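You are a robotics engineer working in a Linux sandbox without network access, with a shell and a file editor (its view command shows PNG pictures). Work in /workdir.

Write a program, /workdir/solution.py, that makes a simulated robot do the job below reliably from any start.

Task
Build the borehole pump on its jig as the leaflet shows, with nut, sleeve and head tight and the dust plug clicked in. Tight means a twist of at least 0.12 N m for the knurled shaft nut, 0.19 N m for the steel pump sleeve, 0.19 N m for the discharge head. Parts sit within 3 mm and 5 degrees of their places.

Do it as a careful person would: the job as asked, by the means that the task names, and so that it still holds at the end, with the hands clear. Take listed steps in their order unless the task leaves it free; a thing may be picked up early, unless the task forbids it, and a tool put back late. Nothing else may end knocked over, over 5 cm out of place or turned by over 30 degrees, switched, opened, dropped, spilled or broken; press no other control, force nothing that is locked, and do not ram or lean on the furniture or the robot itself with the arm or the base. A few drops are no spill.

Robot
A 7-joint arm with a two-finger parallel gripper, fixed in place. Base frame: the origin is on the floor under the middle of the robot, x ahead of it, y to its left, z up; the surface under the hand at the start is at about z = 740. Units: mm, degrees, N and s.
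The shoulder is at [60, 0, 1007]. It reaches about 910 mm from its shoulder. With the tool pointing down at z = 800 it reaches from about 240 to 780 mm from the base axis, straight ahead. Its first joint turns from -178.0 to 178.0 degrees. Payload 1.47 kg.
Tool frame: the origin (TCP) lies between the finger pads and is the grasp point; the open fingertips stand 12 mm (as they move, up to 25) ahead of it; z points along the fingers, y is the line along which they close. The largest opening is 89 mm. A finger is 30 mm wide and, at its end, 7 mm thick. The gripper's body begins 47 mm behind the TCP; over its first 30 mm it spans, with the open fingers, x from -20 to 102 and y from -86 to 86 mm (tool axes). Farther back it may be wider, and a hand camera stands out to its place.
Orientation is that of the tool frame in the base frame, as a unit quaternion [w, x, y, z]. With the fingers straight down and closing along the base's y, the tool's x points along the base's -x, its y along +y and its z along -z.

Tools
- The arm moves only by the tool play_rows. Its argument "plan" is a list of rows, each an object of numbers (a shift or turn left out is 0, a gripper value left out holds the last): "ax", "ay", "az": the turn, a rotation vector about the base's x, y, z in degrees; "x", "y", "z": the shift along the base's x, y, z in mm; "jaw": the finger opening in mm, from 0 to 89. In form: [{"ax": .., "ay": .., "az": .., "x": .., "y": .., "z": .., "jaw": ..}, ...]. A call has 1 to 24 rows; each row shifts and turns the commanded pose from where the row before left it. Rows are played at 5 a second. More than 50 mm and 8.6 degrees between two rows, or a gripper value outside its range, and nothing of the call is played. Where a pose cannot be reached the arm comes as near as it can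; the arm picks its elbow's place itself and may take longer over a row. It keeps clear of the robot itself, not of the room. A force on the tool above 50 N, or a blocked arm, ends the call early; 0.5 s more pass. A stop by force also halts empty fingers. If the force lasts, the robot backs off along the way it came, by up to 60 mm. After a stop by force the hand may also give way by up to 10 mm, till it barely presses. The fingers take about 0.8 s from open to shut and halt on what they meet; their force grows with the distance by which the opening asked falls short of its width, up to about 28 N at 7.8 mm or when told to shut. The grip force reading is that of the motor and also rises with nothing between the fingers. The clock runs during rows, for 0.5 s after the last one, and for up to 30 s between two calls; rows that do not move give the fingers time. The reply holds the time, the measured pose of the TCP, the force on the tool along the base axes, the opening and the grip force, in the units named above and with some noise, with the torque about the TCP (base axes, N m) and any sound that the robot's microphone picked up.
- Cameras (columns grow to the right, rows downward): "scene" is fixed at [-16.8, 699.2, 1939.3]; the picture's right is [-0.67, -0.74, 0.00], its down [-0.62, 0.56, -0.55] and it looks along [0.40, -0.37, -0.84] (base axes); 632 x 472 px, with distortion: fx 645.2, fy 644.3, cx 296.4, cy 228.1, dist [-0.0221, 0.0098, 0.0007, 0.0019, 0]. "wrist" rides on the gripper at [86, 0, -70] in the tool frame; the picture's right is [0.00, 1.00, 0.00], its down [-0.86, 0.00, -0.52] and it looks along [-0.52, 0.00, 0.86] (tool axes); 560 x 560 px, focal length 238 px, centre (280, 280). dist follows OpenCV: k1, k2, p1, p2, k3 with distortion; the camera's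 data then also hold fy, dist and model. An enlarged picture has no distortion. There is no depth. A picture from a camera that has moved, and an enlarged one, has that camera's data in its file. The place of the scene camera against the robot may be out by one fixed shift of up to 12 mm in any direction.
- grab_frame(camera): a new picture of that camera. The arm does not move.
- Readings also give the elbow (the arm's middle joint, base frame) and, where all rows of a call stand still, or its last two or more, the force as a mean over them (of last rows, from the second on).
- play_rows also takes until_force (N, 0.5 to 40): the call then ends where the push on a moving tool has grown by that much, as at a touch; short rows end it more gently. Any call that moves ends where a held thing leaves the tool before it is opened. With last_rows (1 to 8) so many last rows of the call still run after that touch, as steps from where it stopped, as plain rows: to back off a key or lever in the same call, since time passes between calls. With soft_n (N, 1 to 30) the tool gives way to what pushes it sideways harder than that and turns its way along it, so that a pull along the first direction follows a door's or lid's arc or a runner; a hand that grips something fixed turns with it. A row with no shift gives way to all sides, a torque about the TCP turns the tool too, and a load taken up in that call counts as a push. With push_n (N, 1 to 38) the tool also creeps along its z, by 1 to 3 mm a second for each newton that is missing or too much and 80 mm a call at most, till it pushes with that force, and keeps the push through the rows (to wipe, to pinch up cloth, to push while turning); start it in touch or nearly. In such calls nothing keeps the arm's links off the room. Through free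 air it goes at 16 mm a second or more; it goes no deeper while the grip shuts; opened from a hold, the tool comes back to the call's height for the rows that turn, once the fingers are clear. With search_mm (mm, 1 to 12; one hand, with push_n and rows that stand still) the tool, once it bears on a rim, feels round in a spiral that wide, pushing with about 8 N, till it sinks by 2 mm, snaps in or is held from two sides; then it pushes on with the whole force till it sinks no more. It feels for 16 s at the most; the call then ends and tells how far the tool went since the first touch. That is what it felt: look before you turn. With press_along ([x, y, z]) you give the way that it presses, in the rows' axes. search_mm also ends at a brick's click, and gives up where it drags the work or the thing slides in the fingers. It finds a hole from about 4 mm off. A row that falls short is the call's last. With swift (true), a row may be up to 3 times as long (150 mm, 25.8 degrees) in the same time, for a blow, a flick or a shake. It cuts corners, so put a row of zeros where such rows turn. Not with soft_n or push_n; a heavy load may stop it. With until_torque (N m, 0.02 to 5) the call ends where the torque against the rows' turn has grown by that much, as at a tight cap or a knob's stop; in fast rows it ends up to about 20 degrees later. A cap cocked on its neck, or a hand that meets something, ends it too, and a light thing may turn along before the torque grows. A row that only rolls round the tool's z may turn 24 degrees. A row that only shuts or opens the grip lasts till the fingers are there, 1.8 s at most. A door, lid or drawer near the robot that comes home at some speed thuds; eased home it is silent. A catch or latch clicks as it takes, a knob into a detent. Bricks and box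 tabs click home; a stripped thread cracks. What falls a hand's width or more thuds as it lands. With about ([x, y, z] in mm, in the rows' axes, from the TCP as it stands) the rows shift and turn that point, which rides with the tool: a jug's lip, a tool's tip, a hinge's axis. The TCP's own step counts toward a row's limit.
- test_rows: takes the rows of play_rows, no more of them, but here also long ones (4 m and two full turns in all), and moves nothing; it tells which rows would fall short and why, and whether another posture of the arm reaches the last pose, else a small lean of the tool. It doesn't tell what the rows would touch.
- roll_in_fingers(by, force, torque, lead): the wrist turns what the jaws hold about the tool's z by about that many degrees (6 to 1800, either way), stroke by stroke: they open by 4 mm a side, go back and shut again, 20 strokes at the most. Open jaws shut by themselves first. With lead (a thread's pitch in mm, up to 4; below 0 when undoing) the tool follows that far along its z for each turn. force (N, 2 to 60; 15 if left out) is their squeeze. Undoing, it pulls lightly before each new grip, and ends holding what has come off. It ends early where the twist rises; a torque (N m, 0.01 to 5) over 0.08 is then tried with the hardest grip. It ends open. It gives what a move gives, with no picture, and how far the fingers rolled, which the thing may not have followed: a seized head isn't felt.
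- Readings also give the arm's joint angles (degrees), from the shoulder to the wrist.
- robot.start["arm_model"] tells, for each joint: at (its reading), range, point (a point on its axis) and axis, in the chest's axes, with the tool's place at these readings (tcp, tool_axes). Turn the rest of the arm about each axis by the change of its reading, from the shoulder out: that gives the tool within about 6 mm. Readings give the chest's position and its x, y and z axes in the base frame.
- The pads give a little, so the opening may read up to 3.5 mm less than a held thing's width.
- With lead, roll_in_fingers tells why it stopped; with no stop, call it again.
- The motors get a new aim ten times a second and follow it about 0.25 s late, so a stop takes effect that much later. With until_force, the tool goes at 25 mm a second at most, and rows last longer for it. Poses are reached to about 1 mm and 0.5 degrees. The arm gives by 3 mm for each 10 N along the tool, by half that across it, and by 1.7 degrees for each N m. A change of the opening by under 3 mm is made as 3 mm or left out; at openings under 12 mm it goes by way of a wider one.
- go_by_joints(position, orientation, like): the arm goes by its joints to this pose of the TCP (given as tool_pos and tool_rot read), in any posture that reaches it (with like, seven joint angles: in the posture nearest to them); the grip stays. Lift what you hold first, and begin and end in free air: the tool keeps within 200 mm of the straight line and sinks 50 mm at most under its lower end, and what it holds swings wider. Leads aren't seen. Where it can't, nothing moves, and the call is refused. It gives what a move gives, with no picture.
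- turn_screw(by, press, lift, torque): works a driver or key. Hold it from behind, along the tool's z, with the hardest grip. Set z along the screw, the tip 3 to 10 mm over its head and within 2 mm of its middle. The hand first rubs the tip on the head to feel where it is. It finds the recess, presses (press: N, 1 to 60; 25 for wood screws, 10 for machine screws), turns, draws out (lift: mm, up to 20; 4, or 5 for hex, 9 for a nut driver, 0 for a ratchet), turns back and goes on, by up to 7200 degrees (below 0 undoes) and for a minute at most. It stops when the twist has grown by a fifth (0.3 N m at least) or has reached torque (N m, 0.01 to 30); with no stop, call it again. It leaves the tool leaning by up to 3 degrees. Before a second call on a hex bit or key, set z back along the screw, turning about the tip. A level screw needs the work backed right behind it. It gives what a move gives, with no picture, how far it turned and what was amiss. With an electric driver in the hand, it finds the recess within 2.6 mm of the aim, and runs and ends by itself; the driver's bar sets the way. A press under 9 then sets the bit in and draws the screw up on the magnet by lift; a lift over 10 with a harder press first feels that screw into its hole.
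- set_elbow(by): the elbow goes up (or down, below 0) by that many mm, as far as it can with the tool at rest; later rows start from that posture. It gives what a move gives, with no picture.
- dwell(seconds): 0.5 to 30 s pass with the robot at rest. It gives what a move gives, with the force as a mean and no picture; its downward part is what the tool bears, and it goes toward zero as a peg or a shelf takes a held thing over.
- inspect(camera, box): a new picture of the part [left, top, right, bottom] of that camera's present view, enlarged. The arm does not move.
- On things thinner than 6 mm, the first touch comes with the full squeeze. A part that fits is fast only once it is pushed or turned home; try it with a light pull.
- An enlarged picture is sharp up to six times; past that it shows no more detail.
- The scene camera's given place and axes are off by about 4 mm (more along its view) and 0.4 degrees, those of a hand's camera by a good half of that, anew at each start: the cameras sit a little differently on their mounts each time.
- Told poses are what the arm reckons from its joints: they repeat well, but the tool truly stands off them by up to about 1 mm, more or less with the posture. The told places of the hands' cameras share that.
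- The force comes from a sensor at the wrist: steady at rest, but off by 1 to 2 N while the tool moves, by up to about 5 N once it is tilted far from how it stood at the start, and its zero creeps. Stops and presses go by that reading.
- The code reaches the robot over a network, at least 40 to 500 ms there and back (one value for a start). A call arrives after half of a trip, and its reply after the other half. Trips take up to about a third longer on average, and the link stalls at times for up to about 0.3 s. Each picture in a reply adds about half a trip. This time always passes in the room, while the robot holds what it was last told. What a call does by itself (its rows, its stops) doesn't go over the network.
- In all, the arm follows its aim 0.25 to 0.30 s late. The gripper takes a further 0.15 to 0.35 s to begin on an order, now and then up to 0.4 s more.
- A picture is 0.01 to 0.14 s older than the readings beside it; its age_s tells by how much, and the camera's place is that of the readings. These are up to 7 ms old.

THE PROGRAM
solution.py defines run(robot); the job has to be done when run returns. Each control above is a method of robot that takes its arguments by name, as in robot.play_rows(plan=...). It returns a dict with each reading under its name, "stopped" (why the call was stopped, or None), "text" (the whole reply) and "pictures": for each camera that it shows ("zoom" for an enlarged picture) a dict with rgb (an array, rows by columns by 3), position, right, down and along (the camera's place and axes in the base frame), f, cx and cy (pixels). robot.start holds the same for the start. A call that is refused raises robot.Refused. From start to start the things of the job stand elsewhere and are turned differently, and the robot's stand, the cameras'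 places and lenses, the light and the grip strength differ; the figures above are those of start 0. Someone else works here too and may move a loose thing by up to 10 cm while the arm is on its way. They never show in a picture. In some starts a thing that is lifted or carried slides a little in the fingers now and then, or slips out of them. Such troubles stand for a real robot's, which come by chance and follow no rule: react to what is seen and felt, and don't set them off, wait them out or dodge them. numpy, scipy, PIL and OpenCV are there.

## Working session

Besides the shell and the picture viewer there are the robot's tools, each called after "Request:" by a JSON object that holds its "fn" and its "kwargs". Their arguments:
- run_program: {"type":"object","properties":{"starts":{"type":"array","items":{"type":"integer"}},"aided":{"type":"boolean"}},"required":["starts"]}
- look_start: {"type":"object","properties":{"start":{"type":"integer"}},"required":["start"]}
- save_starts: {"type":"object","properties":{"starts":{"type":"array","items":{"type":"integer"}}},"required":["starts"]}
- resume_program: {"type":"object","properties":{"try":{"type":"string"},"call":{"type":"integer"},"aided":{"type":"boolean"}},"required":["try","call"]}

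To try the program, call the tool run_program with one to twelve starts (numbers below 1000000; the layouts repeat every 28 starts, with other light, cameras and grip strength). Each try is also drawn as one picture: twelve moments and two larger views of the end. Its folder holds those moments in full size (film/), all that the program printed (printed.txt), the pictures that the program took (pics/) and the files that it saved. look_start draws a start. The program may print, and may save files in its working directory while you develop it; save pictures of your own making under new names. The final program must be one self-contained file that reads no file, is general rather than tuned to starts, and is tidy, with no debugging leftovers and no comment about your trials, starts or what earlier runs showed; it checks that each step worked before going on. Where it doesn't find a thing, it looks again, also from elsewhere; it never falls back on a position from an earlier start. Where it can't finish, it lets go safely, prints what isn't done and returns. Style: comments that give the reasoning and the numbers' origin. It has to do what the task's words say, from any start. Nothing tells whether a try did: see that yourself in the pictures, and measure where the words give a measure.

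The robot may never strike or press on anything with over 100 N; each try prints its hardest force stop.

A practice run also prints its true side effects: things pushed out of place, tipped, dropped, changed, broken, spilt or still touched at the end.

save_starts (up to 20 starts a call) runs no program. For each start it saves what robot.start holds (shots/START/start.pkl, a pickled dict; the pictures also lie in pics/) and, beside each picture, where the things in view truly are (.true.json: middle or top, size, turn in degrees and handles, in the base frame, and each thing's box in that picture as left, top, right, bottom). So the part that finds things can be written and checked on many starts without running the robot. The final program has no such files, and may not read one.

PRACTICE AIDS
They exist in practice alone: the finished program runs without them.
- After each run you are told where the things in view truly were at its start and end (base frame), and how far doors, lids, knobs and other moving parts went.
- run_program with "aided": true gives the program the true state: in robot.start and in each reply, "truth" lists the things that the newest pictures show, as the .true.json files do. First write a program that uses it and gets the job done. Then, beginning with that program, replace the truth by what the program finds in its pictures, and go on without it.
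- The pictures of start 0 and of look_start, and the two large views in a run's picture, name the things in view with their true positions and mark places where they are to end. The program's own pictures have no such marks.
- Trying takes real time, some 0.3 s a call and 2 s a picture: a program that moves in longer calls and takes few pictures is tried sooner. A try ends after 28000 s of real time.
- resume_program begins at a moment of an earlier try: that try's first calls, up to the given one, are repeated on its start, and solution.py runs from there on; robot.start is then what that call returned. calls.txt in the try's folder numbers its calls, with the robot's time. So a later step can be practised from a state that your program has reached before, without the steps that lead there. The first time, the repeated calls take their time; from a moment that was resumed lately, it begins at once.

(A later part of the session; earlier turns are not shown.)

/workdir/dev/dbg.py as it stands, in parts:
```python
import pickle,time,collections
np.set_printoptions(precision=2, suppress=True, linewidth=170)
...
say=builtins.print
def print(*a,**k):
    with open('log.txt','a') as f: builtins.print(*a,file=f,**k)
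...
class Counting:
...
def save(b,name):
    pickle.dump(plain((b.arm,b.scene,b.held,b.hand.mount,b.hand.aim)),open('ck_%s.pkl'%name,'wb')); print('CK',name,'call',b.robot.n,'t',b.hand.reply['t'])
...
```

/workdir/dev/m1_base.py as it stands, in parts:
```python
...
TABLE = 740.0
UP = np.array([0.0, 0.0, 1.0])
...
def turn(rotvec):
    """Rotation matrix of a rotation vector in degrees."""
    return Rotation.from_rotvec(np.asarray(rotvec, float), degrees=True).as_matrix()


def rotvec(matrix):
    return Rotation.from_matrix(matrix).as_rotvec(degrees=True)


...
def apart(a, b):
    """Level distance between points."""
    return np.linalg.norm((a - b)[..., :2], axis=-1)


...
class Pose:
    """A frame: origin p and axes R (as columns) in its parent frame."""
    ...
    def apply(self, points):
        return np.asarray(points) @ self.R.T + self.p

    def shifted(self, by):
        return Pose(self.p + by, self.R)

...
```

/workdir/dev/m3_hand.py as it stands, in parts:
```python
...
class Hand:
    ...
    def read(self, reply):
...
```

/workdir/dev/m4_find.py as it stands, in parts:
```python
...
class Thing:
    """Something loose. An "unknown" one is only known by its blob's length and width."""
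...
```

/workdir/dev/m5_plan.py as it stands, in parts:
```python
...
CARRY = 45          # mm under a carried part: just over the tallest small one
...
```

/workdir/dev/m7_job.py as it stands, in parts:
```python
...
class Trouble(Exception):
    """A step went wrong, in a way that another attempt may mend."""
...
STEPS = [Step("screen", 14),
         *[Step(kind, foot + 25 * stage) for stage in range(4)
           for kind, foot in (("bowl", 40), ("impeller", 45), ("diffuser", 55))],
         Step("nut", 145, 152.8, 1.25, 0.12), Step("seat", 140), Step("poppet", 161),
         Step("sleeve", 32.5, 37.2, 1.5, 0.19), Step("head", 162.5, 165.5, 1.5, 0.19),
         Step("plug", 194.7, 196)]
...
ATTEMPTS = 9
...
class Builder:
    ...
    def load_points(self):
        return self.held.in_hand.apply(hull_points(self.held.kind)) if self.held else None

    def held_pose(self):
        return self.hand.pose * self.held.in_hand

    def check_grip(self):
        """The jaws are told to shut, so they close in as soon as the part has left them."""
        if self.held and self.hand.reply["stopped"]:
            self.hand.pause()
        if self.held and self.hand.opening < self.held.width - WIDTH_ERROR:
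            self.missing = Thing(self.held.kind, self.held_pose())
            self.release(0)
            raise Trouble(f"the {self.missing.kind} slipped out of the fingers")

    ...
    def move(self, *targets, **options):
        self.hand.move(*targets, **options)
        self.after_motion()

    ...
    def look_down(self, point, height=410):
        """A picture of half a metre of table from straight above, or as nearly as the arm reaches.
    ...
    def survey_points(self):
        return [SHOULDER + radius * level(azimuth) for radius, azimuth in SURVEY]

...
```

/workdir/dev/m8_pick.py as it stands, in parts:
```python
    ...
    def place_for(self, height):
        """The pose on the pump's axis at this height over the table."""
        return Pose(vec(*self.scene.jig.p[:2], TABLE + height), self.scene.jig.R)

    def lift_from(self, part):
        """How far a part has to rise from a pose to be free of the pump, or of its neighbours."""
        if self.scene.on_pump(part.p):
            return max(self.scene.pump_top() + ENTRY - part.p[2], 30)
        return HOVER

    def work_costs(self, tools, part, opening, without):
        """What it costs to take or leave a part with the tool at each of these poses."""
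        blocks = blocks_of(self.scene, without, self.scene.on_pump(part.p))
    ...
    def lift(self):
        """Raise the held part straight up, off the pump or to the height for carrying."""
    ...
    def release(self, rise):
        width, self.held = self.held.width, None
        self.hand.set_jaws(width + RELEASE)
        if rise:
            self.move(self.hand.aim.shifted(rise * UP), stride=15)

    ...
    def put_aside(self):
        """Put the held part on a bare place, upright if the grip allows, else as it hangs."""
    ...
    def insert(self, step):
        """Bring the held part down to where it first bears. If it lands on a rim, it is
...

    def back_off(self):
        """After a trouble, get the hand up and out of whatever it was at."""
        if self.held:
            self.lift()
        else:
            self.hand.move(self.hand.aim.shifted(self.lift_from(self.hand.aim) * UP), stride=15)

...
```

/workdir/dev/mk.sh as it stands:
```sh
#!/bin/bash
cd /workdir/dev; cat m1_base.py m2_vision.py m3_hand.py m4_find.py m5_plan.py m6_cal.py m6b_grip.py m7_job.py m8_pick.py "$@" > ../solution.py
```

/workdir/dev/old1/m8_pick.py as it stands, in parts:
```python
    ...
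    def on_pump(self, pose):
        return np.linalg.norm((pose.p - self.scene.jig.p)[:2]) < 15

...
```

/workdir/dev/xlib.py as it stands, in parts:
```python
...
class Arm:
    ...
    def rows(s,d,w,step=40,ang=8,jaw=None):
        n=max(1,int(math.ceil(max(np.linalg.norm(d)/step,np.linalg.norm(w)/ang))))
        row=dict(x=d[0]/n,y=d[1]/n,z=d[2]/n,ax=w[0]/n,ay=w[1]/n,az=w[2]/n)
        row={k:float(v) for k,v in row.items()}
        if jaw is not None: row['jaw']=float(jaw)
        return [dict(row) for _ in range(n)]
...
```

View /workdir/runs/036_start33/film.png

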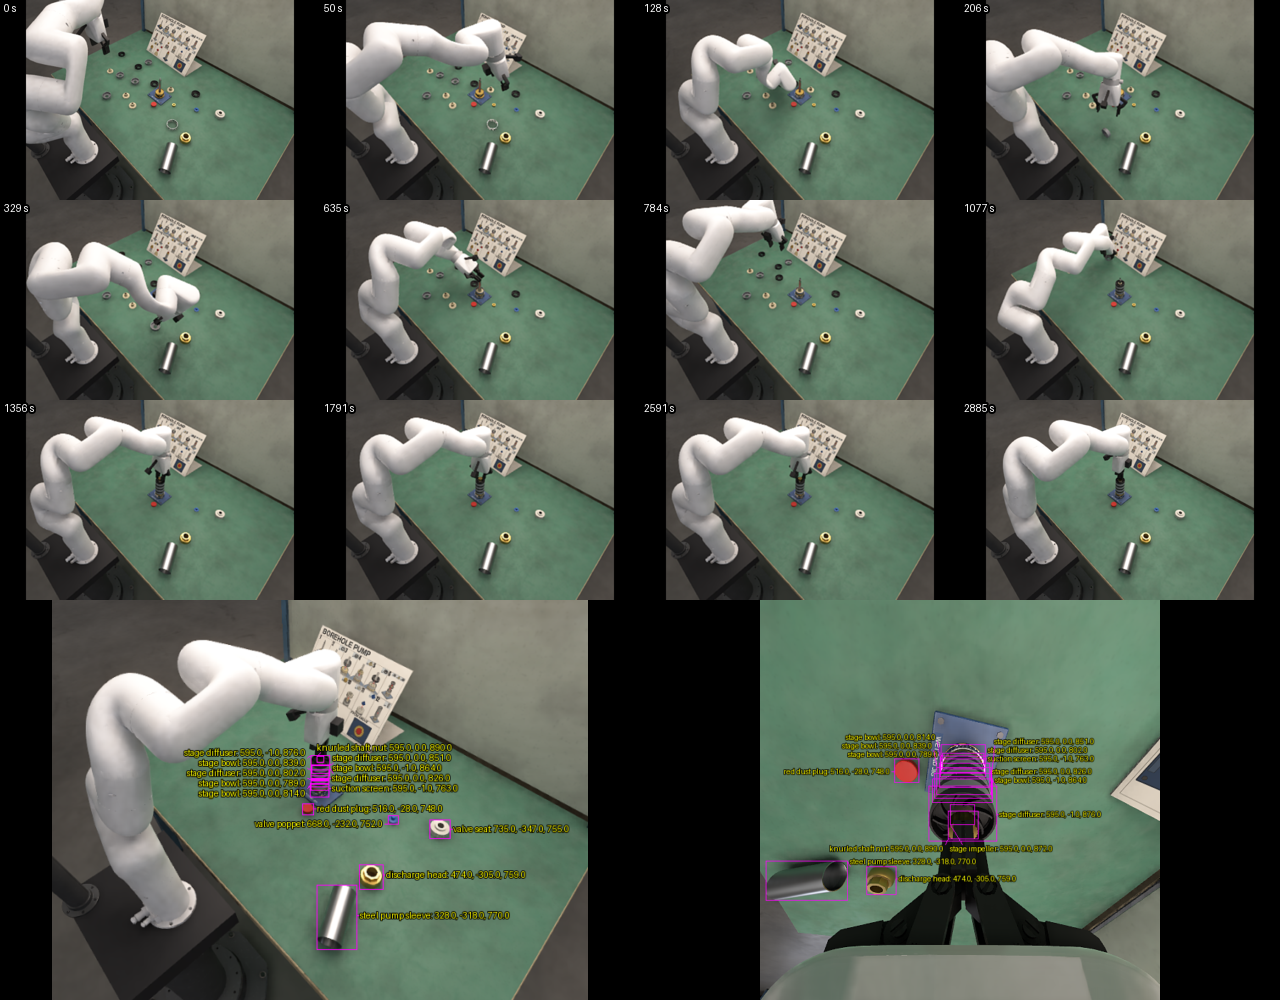

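```bash
cd /workdir/dev; cat m3_hand.py m5_plan.py
```

```text
# --------------------------------------------------------------------------------------
# The arm and the hand
# --------------------------------------------------------------------------------------

SHOULDER = vec(60, 0, 1007)
STRAIGHT_DOWN = np.diag([1.0, -1.0, -1.0])
# A posture far from the end stops and the singular ones, and how far each joint may leave it.
EASY_POSTURE = vec(0, 10, 0, 95, 0, 70, 0)
EASY_SPREAD = vec(45, 60, 45, 50, 70, 50, 110)


def azimuth_of(point):
    return heading_of(point - SHOULDER)


class Arm:
    """The arm's links for a batch of joint angles, from the model that the robot gives."""

    def __init__(self, start):
        model = start["arm_model"]
        chest = Pose(vec(*start["chest position"]), np.array(start["chest axes"]).T)
        self.at, self.limits = np.array(model["at"]), np.array(model["range"])
        self.points = chest.apply(model["point"])
        self.axes = np.array(model["axis"]) @ chest.R.T
        self.tool = chest * Pose(vec(*model["tcp"]), np.array(model["tool_axes"]).T)

    def forward(self, joints):
        """Each joint's point and axis, the TCP and the tool's axes."""
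        rotation, shift = np.tile(np.eye(3), (len(joints), 1, 1)), np.zeros((len(joints), 3))
        points, axes = [], []
        for i in range(7):
            points.append(rotation @ self.points[i] + shift)
            axes.append(rotation @ self.axes[i])
            rotation = rotation @ turn(np.outer(joints[:, i] - self.at[i], self.axes[i]))
            shift = points[-1] - rotation @ self.points[i]
        return (np.stack(points, 1), np.stack(axes, 1), rotation @ self.tool.p + shift,
                rotation @ self.tool.R)

    def solve(self, poses):
        """Joint angles for each pose with the elbow up, and how awkward they are (inf if the
        pose is out of reach). Damped least squares that leans towards an easy posture."""
        positions, rotations = np.array([t.p for t in poses]), np.array([t.R for t in poses])
        easy = np.tile(EASY_POSTURE, (len(poses), 1))
        easy[:, 0] = [azimuth_of(t.p) for t in poses]
        joints = easy.copy()
        joints[:, 6] = [-orientation_terms(t)[2] for t in poses]
        spread = np.radians(EASY_SPREAD)
        for lean in np.r_[np.full(25, 0.3), np.zeros(6)]:
            points, axes, tcp, tool = self.forward(joints)
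            # Lengths are divided by 300 mm, a link's length, to weigh like angles.
            miss = np.c_[(positions - tcp) / 300,
                         np.radians(rotvec(rotations @ tool.transpose(0, 2, 1)))]
            columns = np.concatenate([np.cross(axes, tcp[:, None] - points) / 300, axes], 2)
            jacobian = columns.transpose(0, 2, 1) * spread
            step = lean * (easy - joints) / EASY_SPREAD
            rest = miss[..., None] - jacobian @ step[..., None]
            step += (jacobian.transpose(0, 2, 1) @ np.linalg.solve(
                jacobian @ jacobian.transpose(0, 2, 1) + 1e-3 * np.eye(6), rest))[..., 0]
            step /= np.maximum(1, 2 * np.abs(step).max(1, keepdims=True))
            joints = np.clip(joints + step * EASY_SPREAD, self.limits[:, 0] + 12, self.limits[:, 1] - 12)
        awkward = np.sum(((joints - easy) / EASY_SPREAD) ** 2, 1)
        return joints, np.where(np.abs(miss).max(1) < 0.003, awkward, np.inf)


def orientation_terms(pose):
    """A hand's orientation, seen from the shoulder, as a twist about the vertical and a swing
    off it. Blending these two never winds the wrist through its end stop."""
    local = turn([0, 0, -azimuth_of(pose.p)]) @ pose.R
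    swing = turn_onto(-UP, local[:, 2])
    return np.r_[rotvec(swing)[:2], heading_of((swing.T @ local)[:, 0])]


def blend(a, b, share):
    """A pose between a and b, on an arc round the shoulder."""
    def terms(pose):
        return np.r_[np.linalg.norm((pose.p - SHOULDER)[:2]), azimuth_of(pose.p), pose.p[2],
                     orientation_terms(pose)]
    radius, azimuth, height, *swing, twist = terms(a) + share * (terms(b) - terms(a))
    position = vec(*SHOULDER[:2], height) + radius * level(azimuth)
    return Pose(position, turn([0, 0, azimuth]) @ turn([*swing, 0]) @ turn([0, 0, twist]) @ STRAIGHT_DOWN)


def steps_between(a, b, stride):
    """Poses from a (left out) to b, at most `stride` mm and 8 degrees apart."""
    probes = [blend(a, b, share) for share in np.linspace(0, 1, 9)]
    longest = max(max(np.linalg.norm(q.p - p.p) / stride, np.linalg.norm(rotvec(q.R @ p.R.T)) / 8)
                  for p, q in zip(probes, probes[1:]))
    count = max(1, math.ceil(8 * longest - 1e-6))
    return [blend(a, b, (i + 1) / count) for i in range(count)]


class Hand:
    """Moves the tool by absolute poses and takes wrist pictures."""

    def __init__(self, robot):
        self.robot = robot
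        self.mount = Pose(np.zeros(3))
        self.read(robot.start)
        self.aim = self.pose

    def read(self, reply):
        w, x, y, z = reply["tool_rot"]
        self.pose = Pose(vec(*reply["tool_pos"]), Rotation.from_quat([x, y, z, w]).as_matrix())
        self.joints = vec(*reply["joint angles"])
        self.opening = reply["gripper_width"]
        self.force = vec(*reply["ft_force"])
        self.reply = reply
        if reply.get('heard') or (reply.get('stopped') and 'as much as was asked' not in reply['stopped']): print('  !!', reply['t'], reply.get('heard'), reply.get('stopped'), self.pose.p, self.opening)  # DBG
        return reply

    def play(self, poses, jaw=None, **options):
        """Play one row for each pose. Returns why the motion stopped early, or None."""
        for first in range(0, len(poses), 24):
            rows = []
            for pose in poses[first:first + 24]:
                values = np.r_[pose.p - self.aim.p, rotvec(pose.R @ self.aim.R.T)]
                values = np.round(values, 1)
                rows.append(dict(zip(("x", "y", "z", "ax", "ay", "az"), values.tolist())))
                self.aim = Pose(self.aim.p + values[:3], turn(values[3:]) @ self.aim.R)
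            if jaw is not None:
                rows[0]["jaw"] = float(jaw)
            self.read(self.robot.play_rows(plan=rows, **options))
            if self.reply["stopped"]:
                self.aim = self.pose
                return self.reply["stopped"]
        return None

    def move(self, *targets, stride=40, **options):
        poses = [self.aim]
        for target in targets:
            poses += steps_between(poses[-1], target, stride)
        return self.play(poses[1:], **options)

    def swing(self, target, joints):
        """Go to a pose by the joints, which also settles the elbow."""
        x, y, z, w = Rotation.from_matrix(target.R).as_quat().tolist()
        self.read(self.robot.go_by_joints(position=target.p.tolist(), orientation=[w, x, y, z],
                                          like=joints.tolist()))
        self.aim = self.pose if self.reply["stopped"] else target

    def set_jaws(self, opening):
        self.play([self.aim], jaw=min(max(opening, 0), 89))

    def pause(self):
        self.read(self.robot.dwell(seconds=1))

    def look(self, point=None, radius=None):
        """A wrist picture, enlarged to `radius` mm round a point if one is given."""
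        if point is None:
            picture = self.robot.grab_frame(camera="wrist")["pictures"]["wrist"]
            return View(picture, self.mount, self.opening)
        x, y, depth = (self.pose * CAMERA * self.mount).inverse().apply(point)
        half = radius * WRIST_F * math.sqrt(x * x + y * y + depth * depth) / depth ** 2
        half = round(min(max(half, WRIST_SIZE / MAX_ZOOM / 2), WRIST_SIZE / 2))
        centre = np.clip(np.round(WRIST_SIZE / 2 + WRIST_F * vec(x, y) / depth), half, WRIST_SIZE - half)
        box = np.r_[centre - half, centre + half].astype(int).tolist()
        picture = self.robot.inspect(camera="wrist", box=box)["pictures"]["zoom"]
        return View(picture, self.mount, self.opening)


# --------------------------------------------------------------------------------------
# Keeping clear of things
# --------------------------------------------------------------------------------------

AMPLE = 40.0        # mm; more room than this is not told apart
CARRY = 45          # mm under a carried part: just over the tallest small one
ENTRY = 9           # mm under a part that is brought over the pump
BY_PUMP = 110       # mm from the pump's axis to where a part falls clear of the plate's corner


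@dataclass
class Block:
    """An obstacle: a column on a rectangle of half sizes `half`, widened by `rounding`.
    Fingers pass a `fitting` one by design, so only the rest of the hand has to avoid it."""
    foot: Pose
    top: float
    half: tuple = (0.0, 0.0)
    rounding: float = 0.0
    fitting: bool = False

    def distance(self, points):
        outside = np.abs((points - self.foot.p) @ self.foot.R[:, :2]) - self.half
        beside = np.linalg.norm(np.maximum(outside, 0), axis=1) + np.minimum(outside.max(1), 0) \
            - self.rounding
        above = points[:, 2] - self.top
        return np.where((beside > 0) & (above > 0), np.hypot(beside, above), np.maximum(beside, above))


def block_of(thing):
    if thing.kind == "unknown":
        # Nothing here is taller than it is long.
        return Block(thing.pose, TABLE + min(thing.size[0], 62), np.divide(thing.size, 2))
    foot = Pose(vec(*thing.middle[:2], TABLE), turn([0, 0, heading_of(thing.pose.axis)]))
    hull = foot.inverse().apply(thing.hull())
    if thing.flat:
        return Block(foot, TABLE + hull[:, 2].max(), rounding=RADIUS[thing.kind])
    return Block(foot, TABLE + hull[:, 2].max(), np.abs(hull[:, :2]).max(0))


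def blocks_of(scene, without=None, fitting=False):
    """Everything on the table as obstacles; `fitting` lets the fingers work on the pump."""
    blocks = [block_of(thing) for thing in scene.things if thing is not without]
    if scene.jig:
        blocks.append(Block(scene.jig, TABLE + PLATE[2], PLATE[:2]))
        blocks += [Block(scene.jig * Pose(vec(x, y, 0)), TABLE + BOLT_TOP, rounding=BOLT_RADIUS)
                   for x, y in BOLTS]
        blocks += [Block(scene.jig, top, rounding=radius, fitting=fitting)
                   for radius, top in scene.pump_columns()]
    ends = scene.leaflet_foot()
    if ends is not None:
        # The leaflet is 270 mm high and leans back by 33 degrees; these steps enclose it.
        along = ends[1] - ends[0]
        edge = Pose(vec(*ends.mean(0), TABLE), turn([0, 0, heading_of(along) - 90]))
        back = np.sign(edge.R[:, 0] @ (edge.p - SHOULDER))
        for step in range(8):
            depth = 340 - 20 * step
            blocks.append(Block(edge * Pose(vec(back * (335 - depth / 2), 0, 0)), TABLE + 35 * (step + 1),
                                (depth / 2, np.linalg.norm(along) / 2 + 15)))
    return blocks


@lru_cache(maxsize=None)
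def hand_points(opening):
    """Points on the hand's surface, the room each needs, and which belong to the fingers."""
    points, is_finger = [], []
    for index, (low, high) in enumerate(hand_boxes(opening)):
        spacing = 7 if index < 4 else 14
        grid = np.stack(np.meshgrid(*(np.linspace(a, b, math.ceil((b - a) / spacing) + 1)
                                      for a, b in zip(low, high))), -1).reshape(-1, 3)
        points.append(grid[np.any((grid == low) | (grid == high), axis=1)])
        is_finger += [index < 4] * len(points[-1])
    # The fingers' shape is known to a millimetre or two, the rest of the hand less well.
    return np.concatenate(points), np.where(is_finger, 2.0, 6.0), np.array(is_finger)


def room_for(arm, joints, opening, blocks, load=None):
    """For each posture, the least spare room of the hand, the forearm and a held part."""
    links, axes, tcp, tool = arm.forward(joints)
    local, needed, is_finger = hand_points(round(opening))
    if load is not None:
        local, needed = np.r_[local, load], np.r_[needed, np.full(len(load), 2.0)]
        is_finger = np.r_[is_finger, np.ones(len(load), bool)]
    # Wrist and forearm are under 100 mm thick: a chain of balls, with 10 mm to spare.
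    balls = [tcp - tool[:, :, 2] * back for back in (165, 205, 247)] \
        + [links[:, 4] - axes[:, 4] * back for back in range(0, 340, 45)]
    points = np.concatenate([local @ tool.transpose(0, 2, 1) + tcp[:, None], np.stack(balls, 1)], 1)
    needed, is_finger = np.r_[needed, np.full(len(balls), 60.0)], np.r_[is_finger, [False] * len(balls)]
    lowest = points[..., 2] - needed
    room = np.minimum(np.where(is_finger, lowest + 1, lowest) - TABLE + AMPLE * is_finger, AMPLE)
    room[is_finger & (points[..., 2] < TABLE + 1.5)] = -1
    for block in blocks:
        reach = math.hypot(*block.half) + block.rounding + AMPLE + needed
        near = (lowest < block.top + AMPLE) & (np.abs(points[..., 0] - block.foot.p[0]) < reach) \
            & (np.abs(points[..., 1] - block.foot.p[1]) < reach) & ~(is_finger & block.fitting)
        room[near] = np.minimum(room[near], block.distance(points[near]) - needed[np.nonzero(near)[1]])
    return room.min(1)


def rate(arm, poses, opening, blocks, lift):
    """The cost of working at each pose, coming down from `lift` mm above; inf if it can't be."""
    joints, awkward = arm.solve(poses + [pose.shifted(lift * UP) for pose in poses])
    cost = np.maximum(awkward[:len(poses)], awkward[len(poses):])
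    reached = np.isfinite(cost)
    if reached.any():
        room = room_for(arm, joints[:len(poses)][reached], opening, blocks)
        cost[reached] += np.where(room > 0, 12 * np.exp(-np.maximum(room, 0) / 5), np.inf)
    return cost


def route(arm, start, start_joints, goal, opening, blocks, load):
    """A way from one pose to another: up, across in short swings of the joints, and down.

    Returns the poses at the height of travel with their joint angles, for the lowest height
    that leaves ample room, or None. Far poses are drawn in where the arm can't rise over them."""
    def raised(pose, height):
        trials = [Pose(vec(*pose.p[:2], max(pose.p[2], height)) - inward * level(azimuth_of(pose.p)),
                       pose.R) for inward in range(0, 200, 25)]
        awkward = arm.solve(trials)[1]
        return trials[np.argmin(awkward + np.arange(len(trials)))] if np.isfinite(awkward).any() else None

    best, best_room = None, 5.0
    for height in (900, 960, 1010, 1060, 1110, 1160):
        first = start if start.p[2] >= height else raised(start, height)
        last = goal if goal.p[2] >= height else raised(goal, height)
        if first is None or last is None:
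            continue
        # Swings this short keep the tool well within the bounds that go_by_joints accepts.
        count = math.ceil(max(np.linalg.norm(last.p - first.p) / 420, 1e-9,
                              abs(orientation_terms(last)[2] - orientation_terms(first)[2]) / 110))
        stops = [blend(first, last, i / count) for i in range(count + 1)]
        # Obstacles are columns, so a plumb ramp is as free as its lower end; others are checked.
        ramps = [blend(low, high, share) for low, high in ((start, first), (goal, last))
                 for share in (0.25, 0.5, 0.75) if np.linalg.norm((high.p - low.p)[:2]) > 1]
        joints, awkward = arm.solve(stops + ramps)
        if first is start:
            joints[0], awkward[0] = start_joints, 0
        if not np.isfinite(awkward).all():
            continue
        swings = np.concatenate([np.linspace(a, b, 12) for a, b in zip(joints, joints[1:count + 1])])
        room = room_for(arm, np.r_[swings, joints[count + 1:]], opening, blocks, load)
        if np.all(room[len(swings):] > 0) and room[:len(swings)].min() > best_room:
            best, best_room = (stops, joints[:count + 1]), room[:len(swings)].min()
            if best_room > AMPLE - 5:
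                break
    return best


def carry_terms(tool):
    """A hand's heading off the azimuth, the slope of its jaws and its tilt. Blending these
    keeps an upright part upright."""
    heading, slope, pitch = Rotation.from_matrix(tool.R @ STRAIGHT_DOWN).as_euler("ZXY", degrees=True)
    return vec(wrap(heading - azimuth_of(tool.p)), slope, pitch)


def with_twist(costs, twists, tool):
    """Costs of goals, raised by how far the hand has to turn to get there from a pose."""
    return costs + np.abs(twists - carry_terms(tool)[0]) / 60


def carry_path(scene, start, goal, load, via, low):
    """Tool poses that carry a part by way of `via` with its underside `low` over the table.
    It only rises within BY_PUMP of the pump. Also returns the part's middles and undersides."""
    middle = (load.min(0) + load.max(0)) / 2
    a, b = start.apply(middle), goal.apply(middle)
    places = np.r_[np.linspace(a, via, 40), np.linspace(via, b, 40)]
    ends = [tool.apply(load)[:, 2].min() for tool in (start, goal)]
    high = max(scene.pump_top() + ENTRY, *ends)
    places[:, 2] = np.where(apart(places, scene.jig.p) < BY_PUMP, high, TABLE + low)
    places = np.r_[[vec(*a[:2], ends[0])], places, [vec(*b[:2], ends[1])]]
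    run = np.r_[0, np.cumsum(np.linalg.norm(np.diff(places, axis=0), axis=1) + 1e-6)]
    first, last = carry_terms(start), carry_terms(goal)
    shares = np.linspace(0, 1, 2 + int(max(run[-1] / 20, np.abs(last - first).max() / 5)))[1:]
    places = np.column_stack([np.interp(shares * run[-1], run, column) for column in places.T])
    tools = []
    for place, share in zip(places, shares):
        terms = first + share * (last - first) + (azimuth_of(place), 0, 0)
        axes = Rotation.from_euler("ZXY", terms, degrees=True).as_matrix() @ STRAIGHT_DOWN
        tools.append(Pose(place - vec(*(axes @ middle)[:2], (load @ axes[2]).min()), axes))
    return tools[:-1] + [goal], places


def low_route(arm, scene, start, goal, opening, load):
    """A way to carry a part, or None. A part may slip at any time, so it is kept low and over
    bare table, where a fall does no harm."""
    blocks = blocks_of(scene)
    across = np.cross(UP, goal.p - start.p + 1e-6)
    radius = np.ptp(load, axis=0).max() / 2
    paths = []
    for aside, low in itertools.product((0, 50, -50, 100, -100, 170, -170), (CARRY, 75, 110)):
        via = (start.p + goal.p) / 2 + aside * unit(across)
        tools, places = carry_path(scene, start, goal, load, via, low)
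        over_things = np.min([block.distance(places * (1, 1, 0)) for block in blocks], axis=0) < radius
        paths.append((np.sum((1 + 2 * over_things) * (places[:, 2] - TABLE)), tools))
    for _, tools in sorted(paths, key=lambda path: path[0]):
        joints, awkward = arm.solve(tools)
        if np.isfinite(awkward).all() and np.abs(np.diff(joints, axis=0)).max(initial=0) < 25 \
                and room_for(arm, joints, opening, blocks, load).min() > 3:
            return tools
    return None
```

```bash
cd /workdir/dev; cat m4_find.py m6b_grip.py
```

```text
# --------------------------------------------------------------------------------------
# Finding things on the green table
# --------------------------------------------------------------------------------------

# How each kind looks from above, as means and spreads of: its blob's width and length (mm),
# the share of the blob that is solid, and its brightness, redness and blueness as log
# ratios to the table. Brass and steel spread widely because they mirror the lamp.
LOOKS = {
    "screen": ((63, 66, 0.4, 0.0, 0.18, 0.11), (3, 5, 0.12, 0.3, 0.08, 0.06)),
    "bowl": ((56, 59, 0.9, 0.04, 0.27, 0.16), (3, 5, 0.08, 0.12, 0.06, 0.05)),
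    "impeller": ((46, 47, 1.0, 0.37, 0.32, 0.03), (3, 4, 0.08, 0.15, 0.07, 0.07)),
    "diffuser": ((55, 58, 0.9, -0.63, 0.28, 0.15), (3, 5, 0.08, 0.22, 0.06, 0.05)),
    "nut": ((24, 27, 1.0, 0.25, 0.31, -0.15), (2.5, 4, 0.1, 0.35, 0.12, 0.22)),
    "seat": ((57, 61, 1.0, 0.48, 0.3, 0.12), (3, 5, 0.08, 0.15, 0.07, 0.05)),
    "poppet": ((29, 31, 1.0, -0.18, -0.1, 0.55), (3, 4, 0.1, 0.15, 0.12, 0.12)),
    "sleeve": ((62, 147, 0.8, 0.05, 0.23, 0.12), (9, 12, 0.2, 0.3, 0.08, 0.06)),
    "head": ((62, 65, 0.97, 0.25, 0.37, -0.3), (3, 5, 0.1, 0.3, 0.12, 0.2)),
    "plug": ((37, 39, 1.0, -0.33, 1.0, 0.1), (3, 4, 0.08, 0.25, 0.3, 0.08)),
}
PLATE = vec(50, 60, 8)      # half length, half width and thickness of the jig's blue plate
GRID = 5.0                  # mm, cells of the table map
GRID_ORIGIN, GRID_SHAPE = vec(0, -1000), (260, 400)
CERTAIN = 2.0               # the score of a thing that was set down or examined from close by


@dataclass(eq=False)
class Thing:
    """Something loose. An "unknown" one is only known by its blob's length and width."""
    kind: str
    pose: Pose
    score: float = 0.0
    size: tuple = (0.0, 0.0)

    @property
    def middle(self):
        return self.pose.p if self.kind == "unknown" else self.pose.apply(centre_of(self.kind))

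    @property
    def lean(self):
        return lean_of(self.pose.axis)

    @property
    def flat(self):
        """Upright or upside down, so that it looks the same from all round."""
        return abs(self.lean - 90) > 84

    def hull(self):
        return self.pose.apply(hull_points(self.kind))


def table_tint(view):
    """The picture as log ratios to the table's colour, which cancels light and colour cast."""
    logs = np.log(cv2.GaussianBlur(view.rgb.astype(np.float32), (0, 0), 0.8) + 6)
    green = logs[..., 1] - (logs[..., 0] + logs[..., 2]) / 2
    return logs - np.median(logs[green >= 0.6 * np.percentile(green, 90)], axis=0)


def foreign_pixels(tint):
    """Pixels that are not bare table: off its hue, or on an edge, since steel mirrors green.
    A grey thing is off by 0.3, and the table's own mottling stays under half the limits."""
    hue = np.hypot(tint[..., 0] - tint[..., 1], tint[..., 2] - tint[..., 1])
    edges = cv2.morphologyEx(tint[..., 1], cv2.MORPH_GRADIENT, np.ones((3, 3), np.uint8))
    return (hue > 0.2) | (edges > 0.22)


def grown(mask, pixels):
    return cv2.dilate(mask.astype(np.uint8), np.ones((2 * pixels + 1,) * 2, np.uint8)) > 0


def box_corners(low, high):
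    return np.stack(np.meshgrid(*zip(low, high)), -1).reshape(-1, 3)


def hulls(point_sets):
    """The mask that the convex hulls of some sets of pixels cover."""
    mask = np.zeros((WRIST_SIZE, WRIST_SIZE), np.uint8)
    for pixels in filter(len, point_sets):
        cv2.fillConvexPoly(mask, cv2.convexHull(np.round(np.clip(pixels, -2e4, 2e4)).astype(np.int32)), 1)
    return mask > 0


def silhouette(view, solids):
    """The pixels that some convex solids, each given by its corners, cover."""
    return hulls([view.project(corners) for corners in solids])


def rectangle_round(view, mask, height):
    """Middle, width, length and heading of the smallest rectangle round a mask's pixels."""
    hull = cv2.convexHull(np.argwhere(mask)[:, ::-1].astype(np.int32))
    outline = view.on_plane(hull, height)[:, :2].astype(np.float32)
    middle, (a, b), heading = cv2.minAreaRect(outline)
    return vec(*middle, TABLE), min(a, b), max(a, b), heading + (90 if b > a else 0)


def table_freedoms(thing):
    """How a part can move on the table: one that leans or lies can also swivel."""
    return freedoms_of(shifts=np.eye(3)[:2] * 3, turns=[] if thing.flat else [3 * UP])


def blobs_of(mask):
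    """The connected pieces of a mask that are larger than specks."""
    _, labels, stats, _ = cv2.connectedComponentsWithStats(grown(mask, 1).astype(np.uint8))
    return [(labels == label) & mask for label in np.flatnonzero(stats[1:, cv2.CC_STAT_AREA] > 100) + 1]


def looks_of(view, tint, foreign, blob):
    """A blob's middle and heading, and its looks in the terms of LOOKS."""
    middle, width, length, heading = rectangle_round(view, blob, TABLE + 12)
    colour = np.median(tint[blob], 0) - np.median(tint[grown(blob, 15) & ~foreign], 0)
    hull = cv2.convexHull(np.argwhere(blob).astype(np.int32))
    return middle, heading, vec(width, length, blob.sum() / max(cv2.contourArea(hull), 1), colour[1],
                                colour[0] - colour[1], colour[2] - colour[1])


def is_stain(looks):
    return looks[0] < 8 or math.hypot(*looks[4:]) < 0.1


def oddness(kind, looks):
    """Each term's squared distance from the kind's looks, in spreads."""
    mean, spread = LOOKS[kind]
    return ((looks - mean) / spread) ** 2


def identify(view, blob, middle, heading, looks):
    """The part that a blob shows, by its looks and then by its edges."""
    best = Thing("unknown", Pose(middle, turn([0, 0, heading])), 0.0, (looks[1], looks[0]))
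    for kind in LOOKS:
        odd = oddness(kind, looks).sum()
        if odd < 16:
            lean = 90 if kind == "sleeve" else 0
            place = rectangle_round(view, blob, TABLE + axis_height(kind, lean, HEIGHT[kind] * 0.45))[0]
            guess = Thing(kind, resting(kind, place, heading, lean))
            pose, score = fit_part(view, kind, [guess.pose], table_freedoms(guess), 6)
            score += 0.3 - 0.02 * odd
            if score > max(best.score, 0.4):
                best = Thing(kind, pose, score)
    return best


class Scene:
    """What is known of the table: the jig, the loose things, the leaflet and bare places."""

    def __init__(self):
        self.jig = None
        self.fitted = []        # (kind, pose) of the parts on the jig
        self.things = []
        self.bare = np.zeros(GRID_SHAPE, bool)
        self.paper = np.zeros(GRID_SHAPE, bool)
        cells = np.indices(GRID_SHAPE).transpose(1, 2, 0) * GRID + GRID_ORIGIN
        self.cells = np.dstack([cells, np.full(GRID_SHAPE, TABLE)])

    def of_kind(self, kind):
        return [thing for thing in self.things if thing.kind == kind]

    def forget(self, thing):
        self.things = [other for other in self.things if other is not thing]

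    def pump_columns(self):
        """Radius and top of the columns that enclose the jig's body and what is built on it."""
        columns = [(30.1, TABLE + 12), (27, TABLE + 42), (7, TABLE + HEIGHT["jig"])] \
            + [(RADIUS[kind], pose.p[2] + HEIGHT[kind]) for kind, pose in self.fitted]
        return [a for a in columns if not any(b != a and b[0] >= a[0] and b[1] >= a[1] for b in columns)]

    def pump_top(self):
        return max(top for _, top in self.pump_columns())

    def on_pump(self, point):
        return apart(point, self.jig.p) < 25

    def hiders(self):
        """What may hide edges of a part on the pump."""
        return [("jig", self.jig), *self.fitted[-2:]]

    def jig_solids(self):
        """The plate and the pump, each 2.5 mm oversize for blur and the camera's error."""
        solids = [box_corners(-PLATE * (1, 1, 0) - 2.5, PLATE + 2.5)] \
            + [np.r_[ring(radius + 2.5, PLATE[2], 16), ring(radius + 2.5, top + 2.5 - TABLE, 16)]
               for radius, top in self.pump_columns()]
        return [self.jig.apply(corners) for corners in solids]

    def find_jig(self, view):
        """The jig's plate is a dark blue rectangle in a blob far smaller than the leaflet."""
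        tint = table_tint(view)
        count, labels = cv2.connectedComponents(foreign_pixels(tint).astype(np.uint8))
        blue = (tint[..., 2] - tint[..., 1] > 0.22) & (tint[..., 2] - tint[..., 0] > 0.06)
        blue = cv2.morphologyEx(blue.astype(np.uint8), cv2.MORPH_OPEN, np.ones((5, 5), np.uint8)) > 0
        for label in range(1, count):
            blob = labels == label
            if (blob & blue).sum() > max(2000, 0.25 * blob.sum()):
                middle, width, length, heading = rectangle_round(view, blob & blue, TABLE + PLATE[2])
                if max(abs(width - 2 * PLATE[0]), abs(length - 2 * PLATE[1])) < 10:
                    self.jig = Pose(middle, turn([0, 0, wrap(heading - 90, 180)]))

    def update(self, view):
        """Take in a picture from above: forget what is gone, add what is new. Returns the
        middle and looks of each patch that the map did not explain beforehand."""
        tint = table_tint(view)
        foreign = foreign_pixels(tint)
        hand = silhouette(view, [view.tool.apply(box_corners(low - 2, high + 2))
                                 for low, high in hand_boxes(view.opening)[:7]])
        jig = silhouette(view, self.jig_solids())
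        unseen = grown(np.pad(hand[2:-2, 2:-2], 2, constant_values=True), 2)
        bare = ~foreign & ~unseen & ~jig
        self.bare |= self.mapped(view, bare)
        self.things = [thing for thing in self.things if not self.gone(view, bare, thing)]
        known, certain = (grown(silhouette(view, [thing.hull() for thing in self.things
                                                  if thing.score > least]), 4) for least in (0, CERTAIN - 0.1))
        # The table is convex, so what lies outside the hull of its bare pixels is floor or wall.
        floor = ~hulls([np.argwhere(~grown(~bare, 3))[:, ::-1]]) & ~grown(unseen, 8)
        patches = []
        for blob in blobs_of(foreign & ~hand & ~jig & ~floor):
            paper = blob & (tint[..., 1] > 0.15)
            if blob.sum() > 12000 and paper.sum() > 0.4 * blob.sum() \
                    and rectangle_round(view, paper, TABLE)[1] > 90:
                self.paper |= self.mapped(view, paper)
            elif not (blob & unseen).any():
                middle, heading, looks = looks_of(view, tint, foreign, blob)
                if not is_stain(looks) and certain[blob].mean() < 0.5:
                    self.add(identify(view, blob, middle, heading, looks))
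                patches += [looks_of(view, tint, foreign, piece) for piece in blobs_of(blob & ~known)]
        return [(middle, looks) for middle, _, looks in patches if not is_stain(looks)]

    def mapped(self, view, mask):
        """A picture's mask on the table map."""
        pixels = view.project(self.cells).astype(np.float32)
        return cv2.remap(mask.astype(np.uint8), pixels[..., 0], pixels[..., 1], cv2.INTER_NEAREST) > 0

    @staticmethod
    def gone(view, bare, thing):
        """Whether bare table shows where a good share of a thing's upper edge should be."""
        if thing.kind == "unknown":
            points = thing.pose.apply(ring(thing.size[1] / 4, 10, 24))
        elif thing.kind == "sleeve" and not thing.flat:
            points = thing.pose.apply(np.outer(np.linspace(0.1, 0.9, 24) * HEIGHT[thing.kind], UP))
        else:
            points = thing.pose.apply(ring(*max(OUTLINE[thing.kind]), 24))
        pixels = np.clip(np.round(view.project(points)).astype(int), 0, WRIST_SIZE - 1)
        return np.mean(~grown(~bare, 3)[pixels[:, 1], pixels[:, 0]]) > 0.4

    def add(self, new):
        """Of two sightings at one place the later one counts, unless it is clearly poorer."""
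        def overlap(a, b):
            radii = [RADIUS.get(thing.kind, 20) for thing in (a, b)]
            return apart(a.middle, b.middle) < (max(radii) + 4 if "unknown" in (a.kind, b.kind) else 0.8 * max(radii))

        rivals = [old for old in self.things if overlap(old, new)]
        if all(new.score >= old.score - (0.1 if old.kind == new.kind else 0) for old in rivals):
            self.things = [old for old in self.things if old not in rivals] + [new]

    def leaflet_foot(self):
        """The two ends of the leaflet's front edge: the longest side of its footprint that
        faces the robot. Its picture covers more table than it stands on, so bare cells carve it."""
        footprint = cv2.morphologyEx((self.paper & ~self.bare).astype(np.uint8), cv2.MORPH_OPEN,
                                     np.ones((2, 2), np.uint8)) > 0
        if footprint.sum() < 50:
            return None
        hull = cv2.convexHull(self.cells[footprint][:, :2].astype(np.float32))
        corners = cv2.approxPolyDP(hull, 1.5 * GRID, True)[:, 0].astype(float)
        ends = np.stack([corners, np.roll(corners, -1, axis=0)], 1)
        return max(ends, key=lambda e: np.dot(unit(e[0] - SHOULDER[:2]), (e[0] - e[1])[::-1] * (1, -1)))


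# --------------------------------------------------------------------------------------
# Grips
# --------------------------------------------------------------------------------------

# Width between the jaws, and how high over the part's foot the fingers' lowest corner stays:
# above the spigot, the flange or the vanes, so that it clears whatever the part nests in.
GRIPS = {"screen": (60, 6), "bowl": (54, 7), "impeller": (19, 13), "diffuser": (54, 5.5),
         "nut": (22, 3), "seat": (54, 8), "poppet": (12, 13.5), "sleeve": (60, 106),
         "head": (60, 6), "plug": (34, 8)}
APPROACH, RELEASE = 10, 8       # mm that the jaws open beyond the part's width
HOVER = 55                      # mm over a grip, enough to clear the tallest small part
# Tilts of the hand. Upright, its palm would land on the shaft, which sticks out up to 143 mm.
# Beyond -35 the camera would meet the table, and beyond 62 the hand's body would.
TILTS = (0, 20, 35, 47, 53, 58, 62)
ALL_TILTS = (-35, -20, *TILTS)


@dataclass
class Grip:
    """A way to take a part. Grips of one style hold it alike, but for its spin."""
    kind: str
    style: tuple
    part: Pose
    tool: Pose
    width: float

    @property
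    def in_hand(self):
        return self.tool.inverse() * self.part

    def tool_for(self, target):
        """The tool's pose that puts the part at a target."""
        return target * self.in_hand.inverse()


def spun(pose, pitch=10):
    """A pose at all turns about its own axis."""
    return [Pose(pose.p, pose.R @ turn([0, 0, spin])) for spin in range(0, 360, pitch)]


def tool_on_top(kind, heading, tilt):
    """The tool's pose for gripping a part that stands at the origin. A tilted hand holds it
    with the pads' lower corner, so that the fingers stay off the table."""
    width, low = GRIPS[kind]
    axes, tip = hand_axes(heading, tilt), finger_tip(width)
    anchor = axes @ vec(-np.clip(tilt / 3, -9, 9), 0, tip - 6)
    corner = axes @ vec(-15 * np.sign(tilt), 0, tip)
    return Pose(vec(-anchor[0], -anchor[1], low - corner[2]), axes)


def grips_on_top(thing, tilts):
    """Grips with which a part can be stood upright. The hand comes straight down, so on a
    leaning part only those with nearly level jaws will do."""
    frame = Pose(thing.pose.p, turn_onto(UP, thing.pose.axis))
    first = heading_of(thing.pose.axis)
    grips = [Grip(thing.kind, (tilt,), thing.pose, frame * tool_on_top(thing.kind, first + heading, tilt),
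                  GRIPS[thing.kind][0]) for tilt in tilts for heading in range(0, 360, 10)]
    return [grip for grip in grips if abs(grip.tool.R[2, 1]) < 0.11 and thing.lean < 100]


def tool_across(roll, tilt):
    """The tool's pose for gripping the sleeve at the origin round its middle. The fingertips
    pass its axis by 10 mm, or by less when the hand is rolled and one finger is lower."""
    axes = hand_axes(roll, tilt)
    anchor = axes @ vec(0, 0, finger_tip(GRIPS["sleeve"][0]) - 10 + abs(roll) / 6)
    return Pose(centre_of("sleeve") - anchor, axes)


def grips_across(thing, either_end):
    """Grips round the sleeve's middle. A lying one is taken so that its axis can be stood up;
    with `either_end`, also so that its other end comes up."""
    if thing.flat:
        poses, rolls = spun(resting("sleeve", thing.middle, 0, 0)), [0]
    else:
        poses, rolls = [], range(-30, 31, 10)
        for axis in (thing.pose.axis, -thing.pose.axis)[:1 + either_end]:
            axes = turn([0, 0, heading_of(axis)]) @ turn([0, lean_of(axis), 0])
            poses.append(Pose(thing.middle - axes @ centre_of("sleeve"), axes))
    return [Grip("sleeve", (roll, tilt), pose, pose * tool_across(roll, tilt), GRIPS["sleeve"][0])
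            for pose in poses for roll in rolls for tilt in (50, 60, 70, 80, 90)]


def over_table(tool, opening):
    """The hand's spare height over the table."""
    points, needed, _ = hand_points(round(opening))
    return np.min(tool.apply(points)[:, 2] - needed) - TABLE


def grips_on_rim(thing, lean, gap):
    """Grips across a fallen part's widest ring with which it can be let go at a smaller lean,
    `gap` over the table. The pads' best spot depends on the tilts; the roomiest few are kept."""
    kind, width = thing.kind, 2 * RADIUS[thing.kind]
    band = [height for radius, height in OUTLINE[kind] if radius == RADIUS[kind]]

    def pose_towards(heading):
        axes = turn([0, 0, heading]) @ turn([0, 180 if thing.flat else thing.lean, 0])
        return Pose(thing.middle - axes @ centre_of(kind), axes)

    pose, styles = pose_towards(0), []
    for style in itertools.product((0, 180), range(-35, 63, 7), (-9, -4.5, 0, 4.5, 9),
                                   np.linspace(min(band), max(band), 3)):
        side, tilt, across, along = style
        axes = hand_axes(side, tilt)
        tool = Pose(pose.apply(along * UP) - axes @ vec(across, 0, finger_tip(width) - 5), axes)
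        local = pose.inverse() * tool
        spare = min(over_table(tool, width + APPROACH), over_table(tool, width),
                    over_table(resting(kind, pose.p, 0, lean) * local, width) + gap)
        if spare > 0.3:
            styles.append((min(spare, 4) - abs(along - np.mean(band)) / 4 - abs(across) / 20, style, local))
    headings = range(0, 360, 15) if thing.flat else [heading_of(thing.pose.axis)]
    styles.sort(key=lambda entry: -entry[0])
    best = [entry for side in (0, 180) for entry in [e for e in styles if e[1][0] == side][:4]]
    return [Grip(kind, style, pose, pose * local, width)
            for _, style, local in best for pose in map(pose_towards, headings)]


def righting_leans(thing):
    """Leans at which to let a fallen part go so that it settles nearer to upright, best first.
    Each is 8 degrees clear of where the part would topple the other way."""
    settled = settled_leans(thing.kind)
    leans = [lean for lean in sorted({*range(0, 170, 10), *settled})
             if settled[min(lean + 8, 180)] < thing.lean - 15 or lean == settled[lean] < thing.lean - 15]
    return sorted(leans, key=lambda lean: (settled[lean], abs(lean - settled[lean])))
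```

```bash
cd /workdir/dev; cat ed.py; cat > /tmp/e.py <<'EOF'
import sys; sys.path.insert(0,'/workdir/dev')
def sub(f,a,b):
    s=open(f).read(); assert s.count(a)==1,(f,a,s.count(a)); open(f,'w').write(s.replace(a,b))
sub('m3_hand.py','''            rows = []
            for pose in poses[first:first + 24]:
                values = np.r_[pose.p - self.aim.p, rotvec(pose.R @ self.aim.R.T)]
                values = np.round(values, 1)
                rows.append(dict(zip(("x", "y", "z", "ax", "ay", "az"), values.tolist())))
                self.aim = Pose(self.aim.p + values[:3], turn(values[3:]) @ self.aim.R)
            if jaw is not None:
                rows[0]["jaw"] = float(jaw)
            self.read(self.robot.play_rows(plan=rows, **options))
            if self.reply["stopped"]:
                self.aim = self.pose
                return self.reply["stopped"]
        return None
''','''            rows, aim = [], self.aim
            for pose in poses[first:first + 24]:
                # Rows are relative; summing them as they are sent keeps rounding from adding up.
                values = np.round(np.r_[pose.p - aim.p, rotvec(pose.R @ aim.R.T)], 1)
                rows.append(dict(zip(("x", "y", "z", "ax", "ay", "az"), values.tolist())))
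                aim = Pose(aim.p + values[:3], turn(values[3:]) @ aim.R)
            if jaw is not None:
                rows[0]["jaw"] = float(jaw)
            stopped = self.read(self.robot.play_rows(plan=rows, **options))["stopped"]
            self.aim = self.pose if stopped else aim
            if stopped:
                return stopped
        return None
''')
sub('m8_pick.py','''        if self.scene.on_pump(part.p):
            self.move(self.hand.aim.shifted(self.lift_from(part) * UP), stride=5, until_force=15)
        else:
            underside = self.hand.pose.apply(self.load_points())[:, 2].min()
            self.move(self.hand.aim.shifted(max(TABLE + CARRY - underside, 1) * UP), stride=15)
''','''        if not self.scene.on_pump(part.p):
            underside = self.hand.pose.apply(self.load_points())[:, 2].min()
            self.move(self.hand.aim.shifted(max(TABLE + CARRY - underside, 1) * UP), stride=15)
            return
        stuck = self.hand.move(self.hand.aim.shifted(self.lift_from(part) * UP), stride=5, until_force=15)
        self.check_grip()
        if stuck:
            self.abandon()
            raise Trouble(f"the {self.missing.kind} is stuck on the pump")
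''')
sub('m7_job.py','''    def check_grip(self):''','''    def abandon(self):
        """Open the jaws where they are; the part has to be looked for before it is taken again."""
        self.missing = Thing(self.held.kind, self.held_pose())
        self.release(0)

    def check_grip(self):''')
sub('m7_job.py','''            self.missing = Thing(self.held.kind, self.held_pose())
            self.release(0)
            raise Trouble(f"the {self.missing.kind} slipped''','''            self.abandon()
            raise Trouble(f"the {self.missing.kind} slipped''')
s=open('m8_pick.py').read()
i=s.index('    def back_off(self):')
s=s[:i]+'''    # The whole job

    def back_off(self):
        """Get the hand up and out of whatever it was at."""
        if self.held:
            self.lift()
        else:
            self.hand.move(self.hand.aim.shifted(self.lift_from(self.hand.aim) * UP), stride=15)

    def persist(self, action, *arguments):
        """Try an action again after each trouble; the last trouble is passed on."""
        for attempt in range(1, ATTEMPTS + 1):
            try:
                if attempt > 1:
                    self.back_off()
                return action(*arguments)
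            except (Trouble, self.robot.Refused) as trouble:
                print('TROUBLE', self.robot.n, trouble)  # DBG
                if attempt == ATTEMPTS:
                    raise

    def build(self):
        for action in (self.find_jig, self.calibrate, self.survey):
            self.persist(action)
        print(collections.Counter(t.kind for t in self.scene.things))  # DBG
        self.carry_on()

    def carry_on(self, last=99):
        for step in STEPS[len(self.scene.fitted):last]:
            save(self, len(self.scene.fitted))  # DBG
            self.persist(self.fit, step)
            self.scene.fitted.append((step.kind, self.place_for(step.foot)))

    def retire(self):
        """End with an empty hand, well clear of everything. A part that finds no bare place
        is lowered until it bears, so that it does not fall."""
        troubles = (Trouble, self.robot.Refused)
        with suppress(*troubles):
            if self.held:
                self.lift()
                self.put_aside()
        if self.held:
            self.hand.move(self.hand.aim.shifted((TABLE - self.hand.aim.p[2]) * UP), stride=5, until_force=5)
            self.release(0)
        with suppress(*troubles):
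            self.back_off()
            self.look_down(self.survey_points()[0])


def run(robot):
    robot = Counting(robot)  # DBG
    builder = Builder(robot)
    try:
        builder.build()
        print("The pump is built: nut, sleeve and head are tight, and the plug has clicked in.")
        print('DONE'); say('DONE')  # DBG
    except Exception as trouble:
        print('FAILED', traceback.format_exc()); say('FAILED', repr(trouble)[:80])  # DBG
        left = ", ".join(step.kind for step in STEPS[len(builder.scene.fitted):])
        print(f"Giving up, because {trouble}. Not fitted: {left}.")
    builder.retire()
'''
open('m8_pick.py','w').write(s)
sub('dbg.py','import pickle,time,collections','import pickle,time,collections,traceback')
EOF
python3 /tmp/e.py; head -30 m1_base.py; grep -n "def lift_from" -A6 m8_pick.py
```

```text
def sub(f,a,b,n=1):
    s=open(f).read(); assert s.count(a)>=1,(f,a); open(f,'w').write(s.replace(a,b) if n==0 else s.replace(a,b,n))
def between(f,a,b,new):
    s=open(f).read(); i=s.index(a); j=s.index(b,i) if b else len(s); open(f,'w').write(s[:i]+new+s[j:])
import copy
import itertools
import math
import re
from dataclasses import dataclass, field, replace
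from functools import lru_cache

import cv2
import numpy as np
from scipy.optimize import least_squares
from scipy.spatial.transform import Rotation

TABLE = 740.0
UP = np.array([0.0, 0.0, 1.0])


# --------------------------------------------------------------------------------------
# Small geometry
# --------------------------------------------------------------------------------------

def vec(*values):
    return np.array(values, float)


def unit(v):
    return v / np.linalg.norm(v, axis=-1, keepdims=True)


def turn(rotvec):
    """Rotation matrix of a rotation vector in degrees."""
7:    def lift_from(self, part):
8-        """How far a part has to rise from a pose to be free of the pump, or of its neighbours."""
9-        if self.scene.on_pump(part.p):
10-            return max(self.scene.pump_top() + ENTRY - part.p[2], 30)
11-        return HOVER
12-
13-    def work_costs(self, tools, part, opening, without):
```

```bash
cd /workdir/dev; python3 - <<'EOF'
from ed import *
sub('m1_base.py','import re\n','import re\nfrom contextlib import suppress\n')
sub('m4_find.py','return apart(point, self.jig.p) < 25','return self.jig is not None and apart(point, self.jig.p) < 25')
EOF
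./mk.sh dbg.py; python3 -c "import ast;ast.parse(open('/workdir/solution.py').read())"
```

```text
(no output)
```

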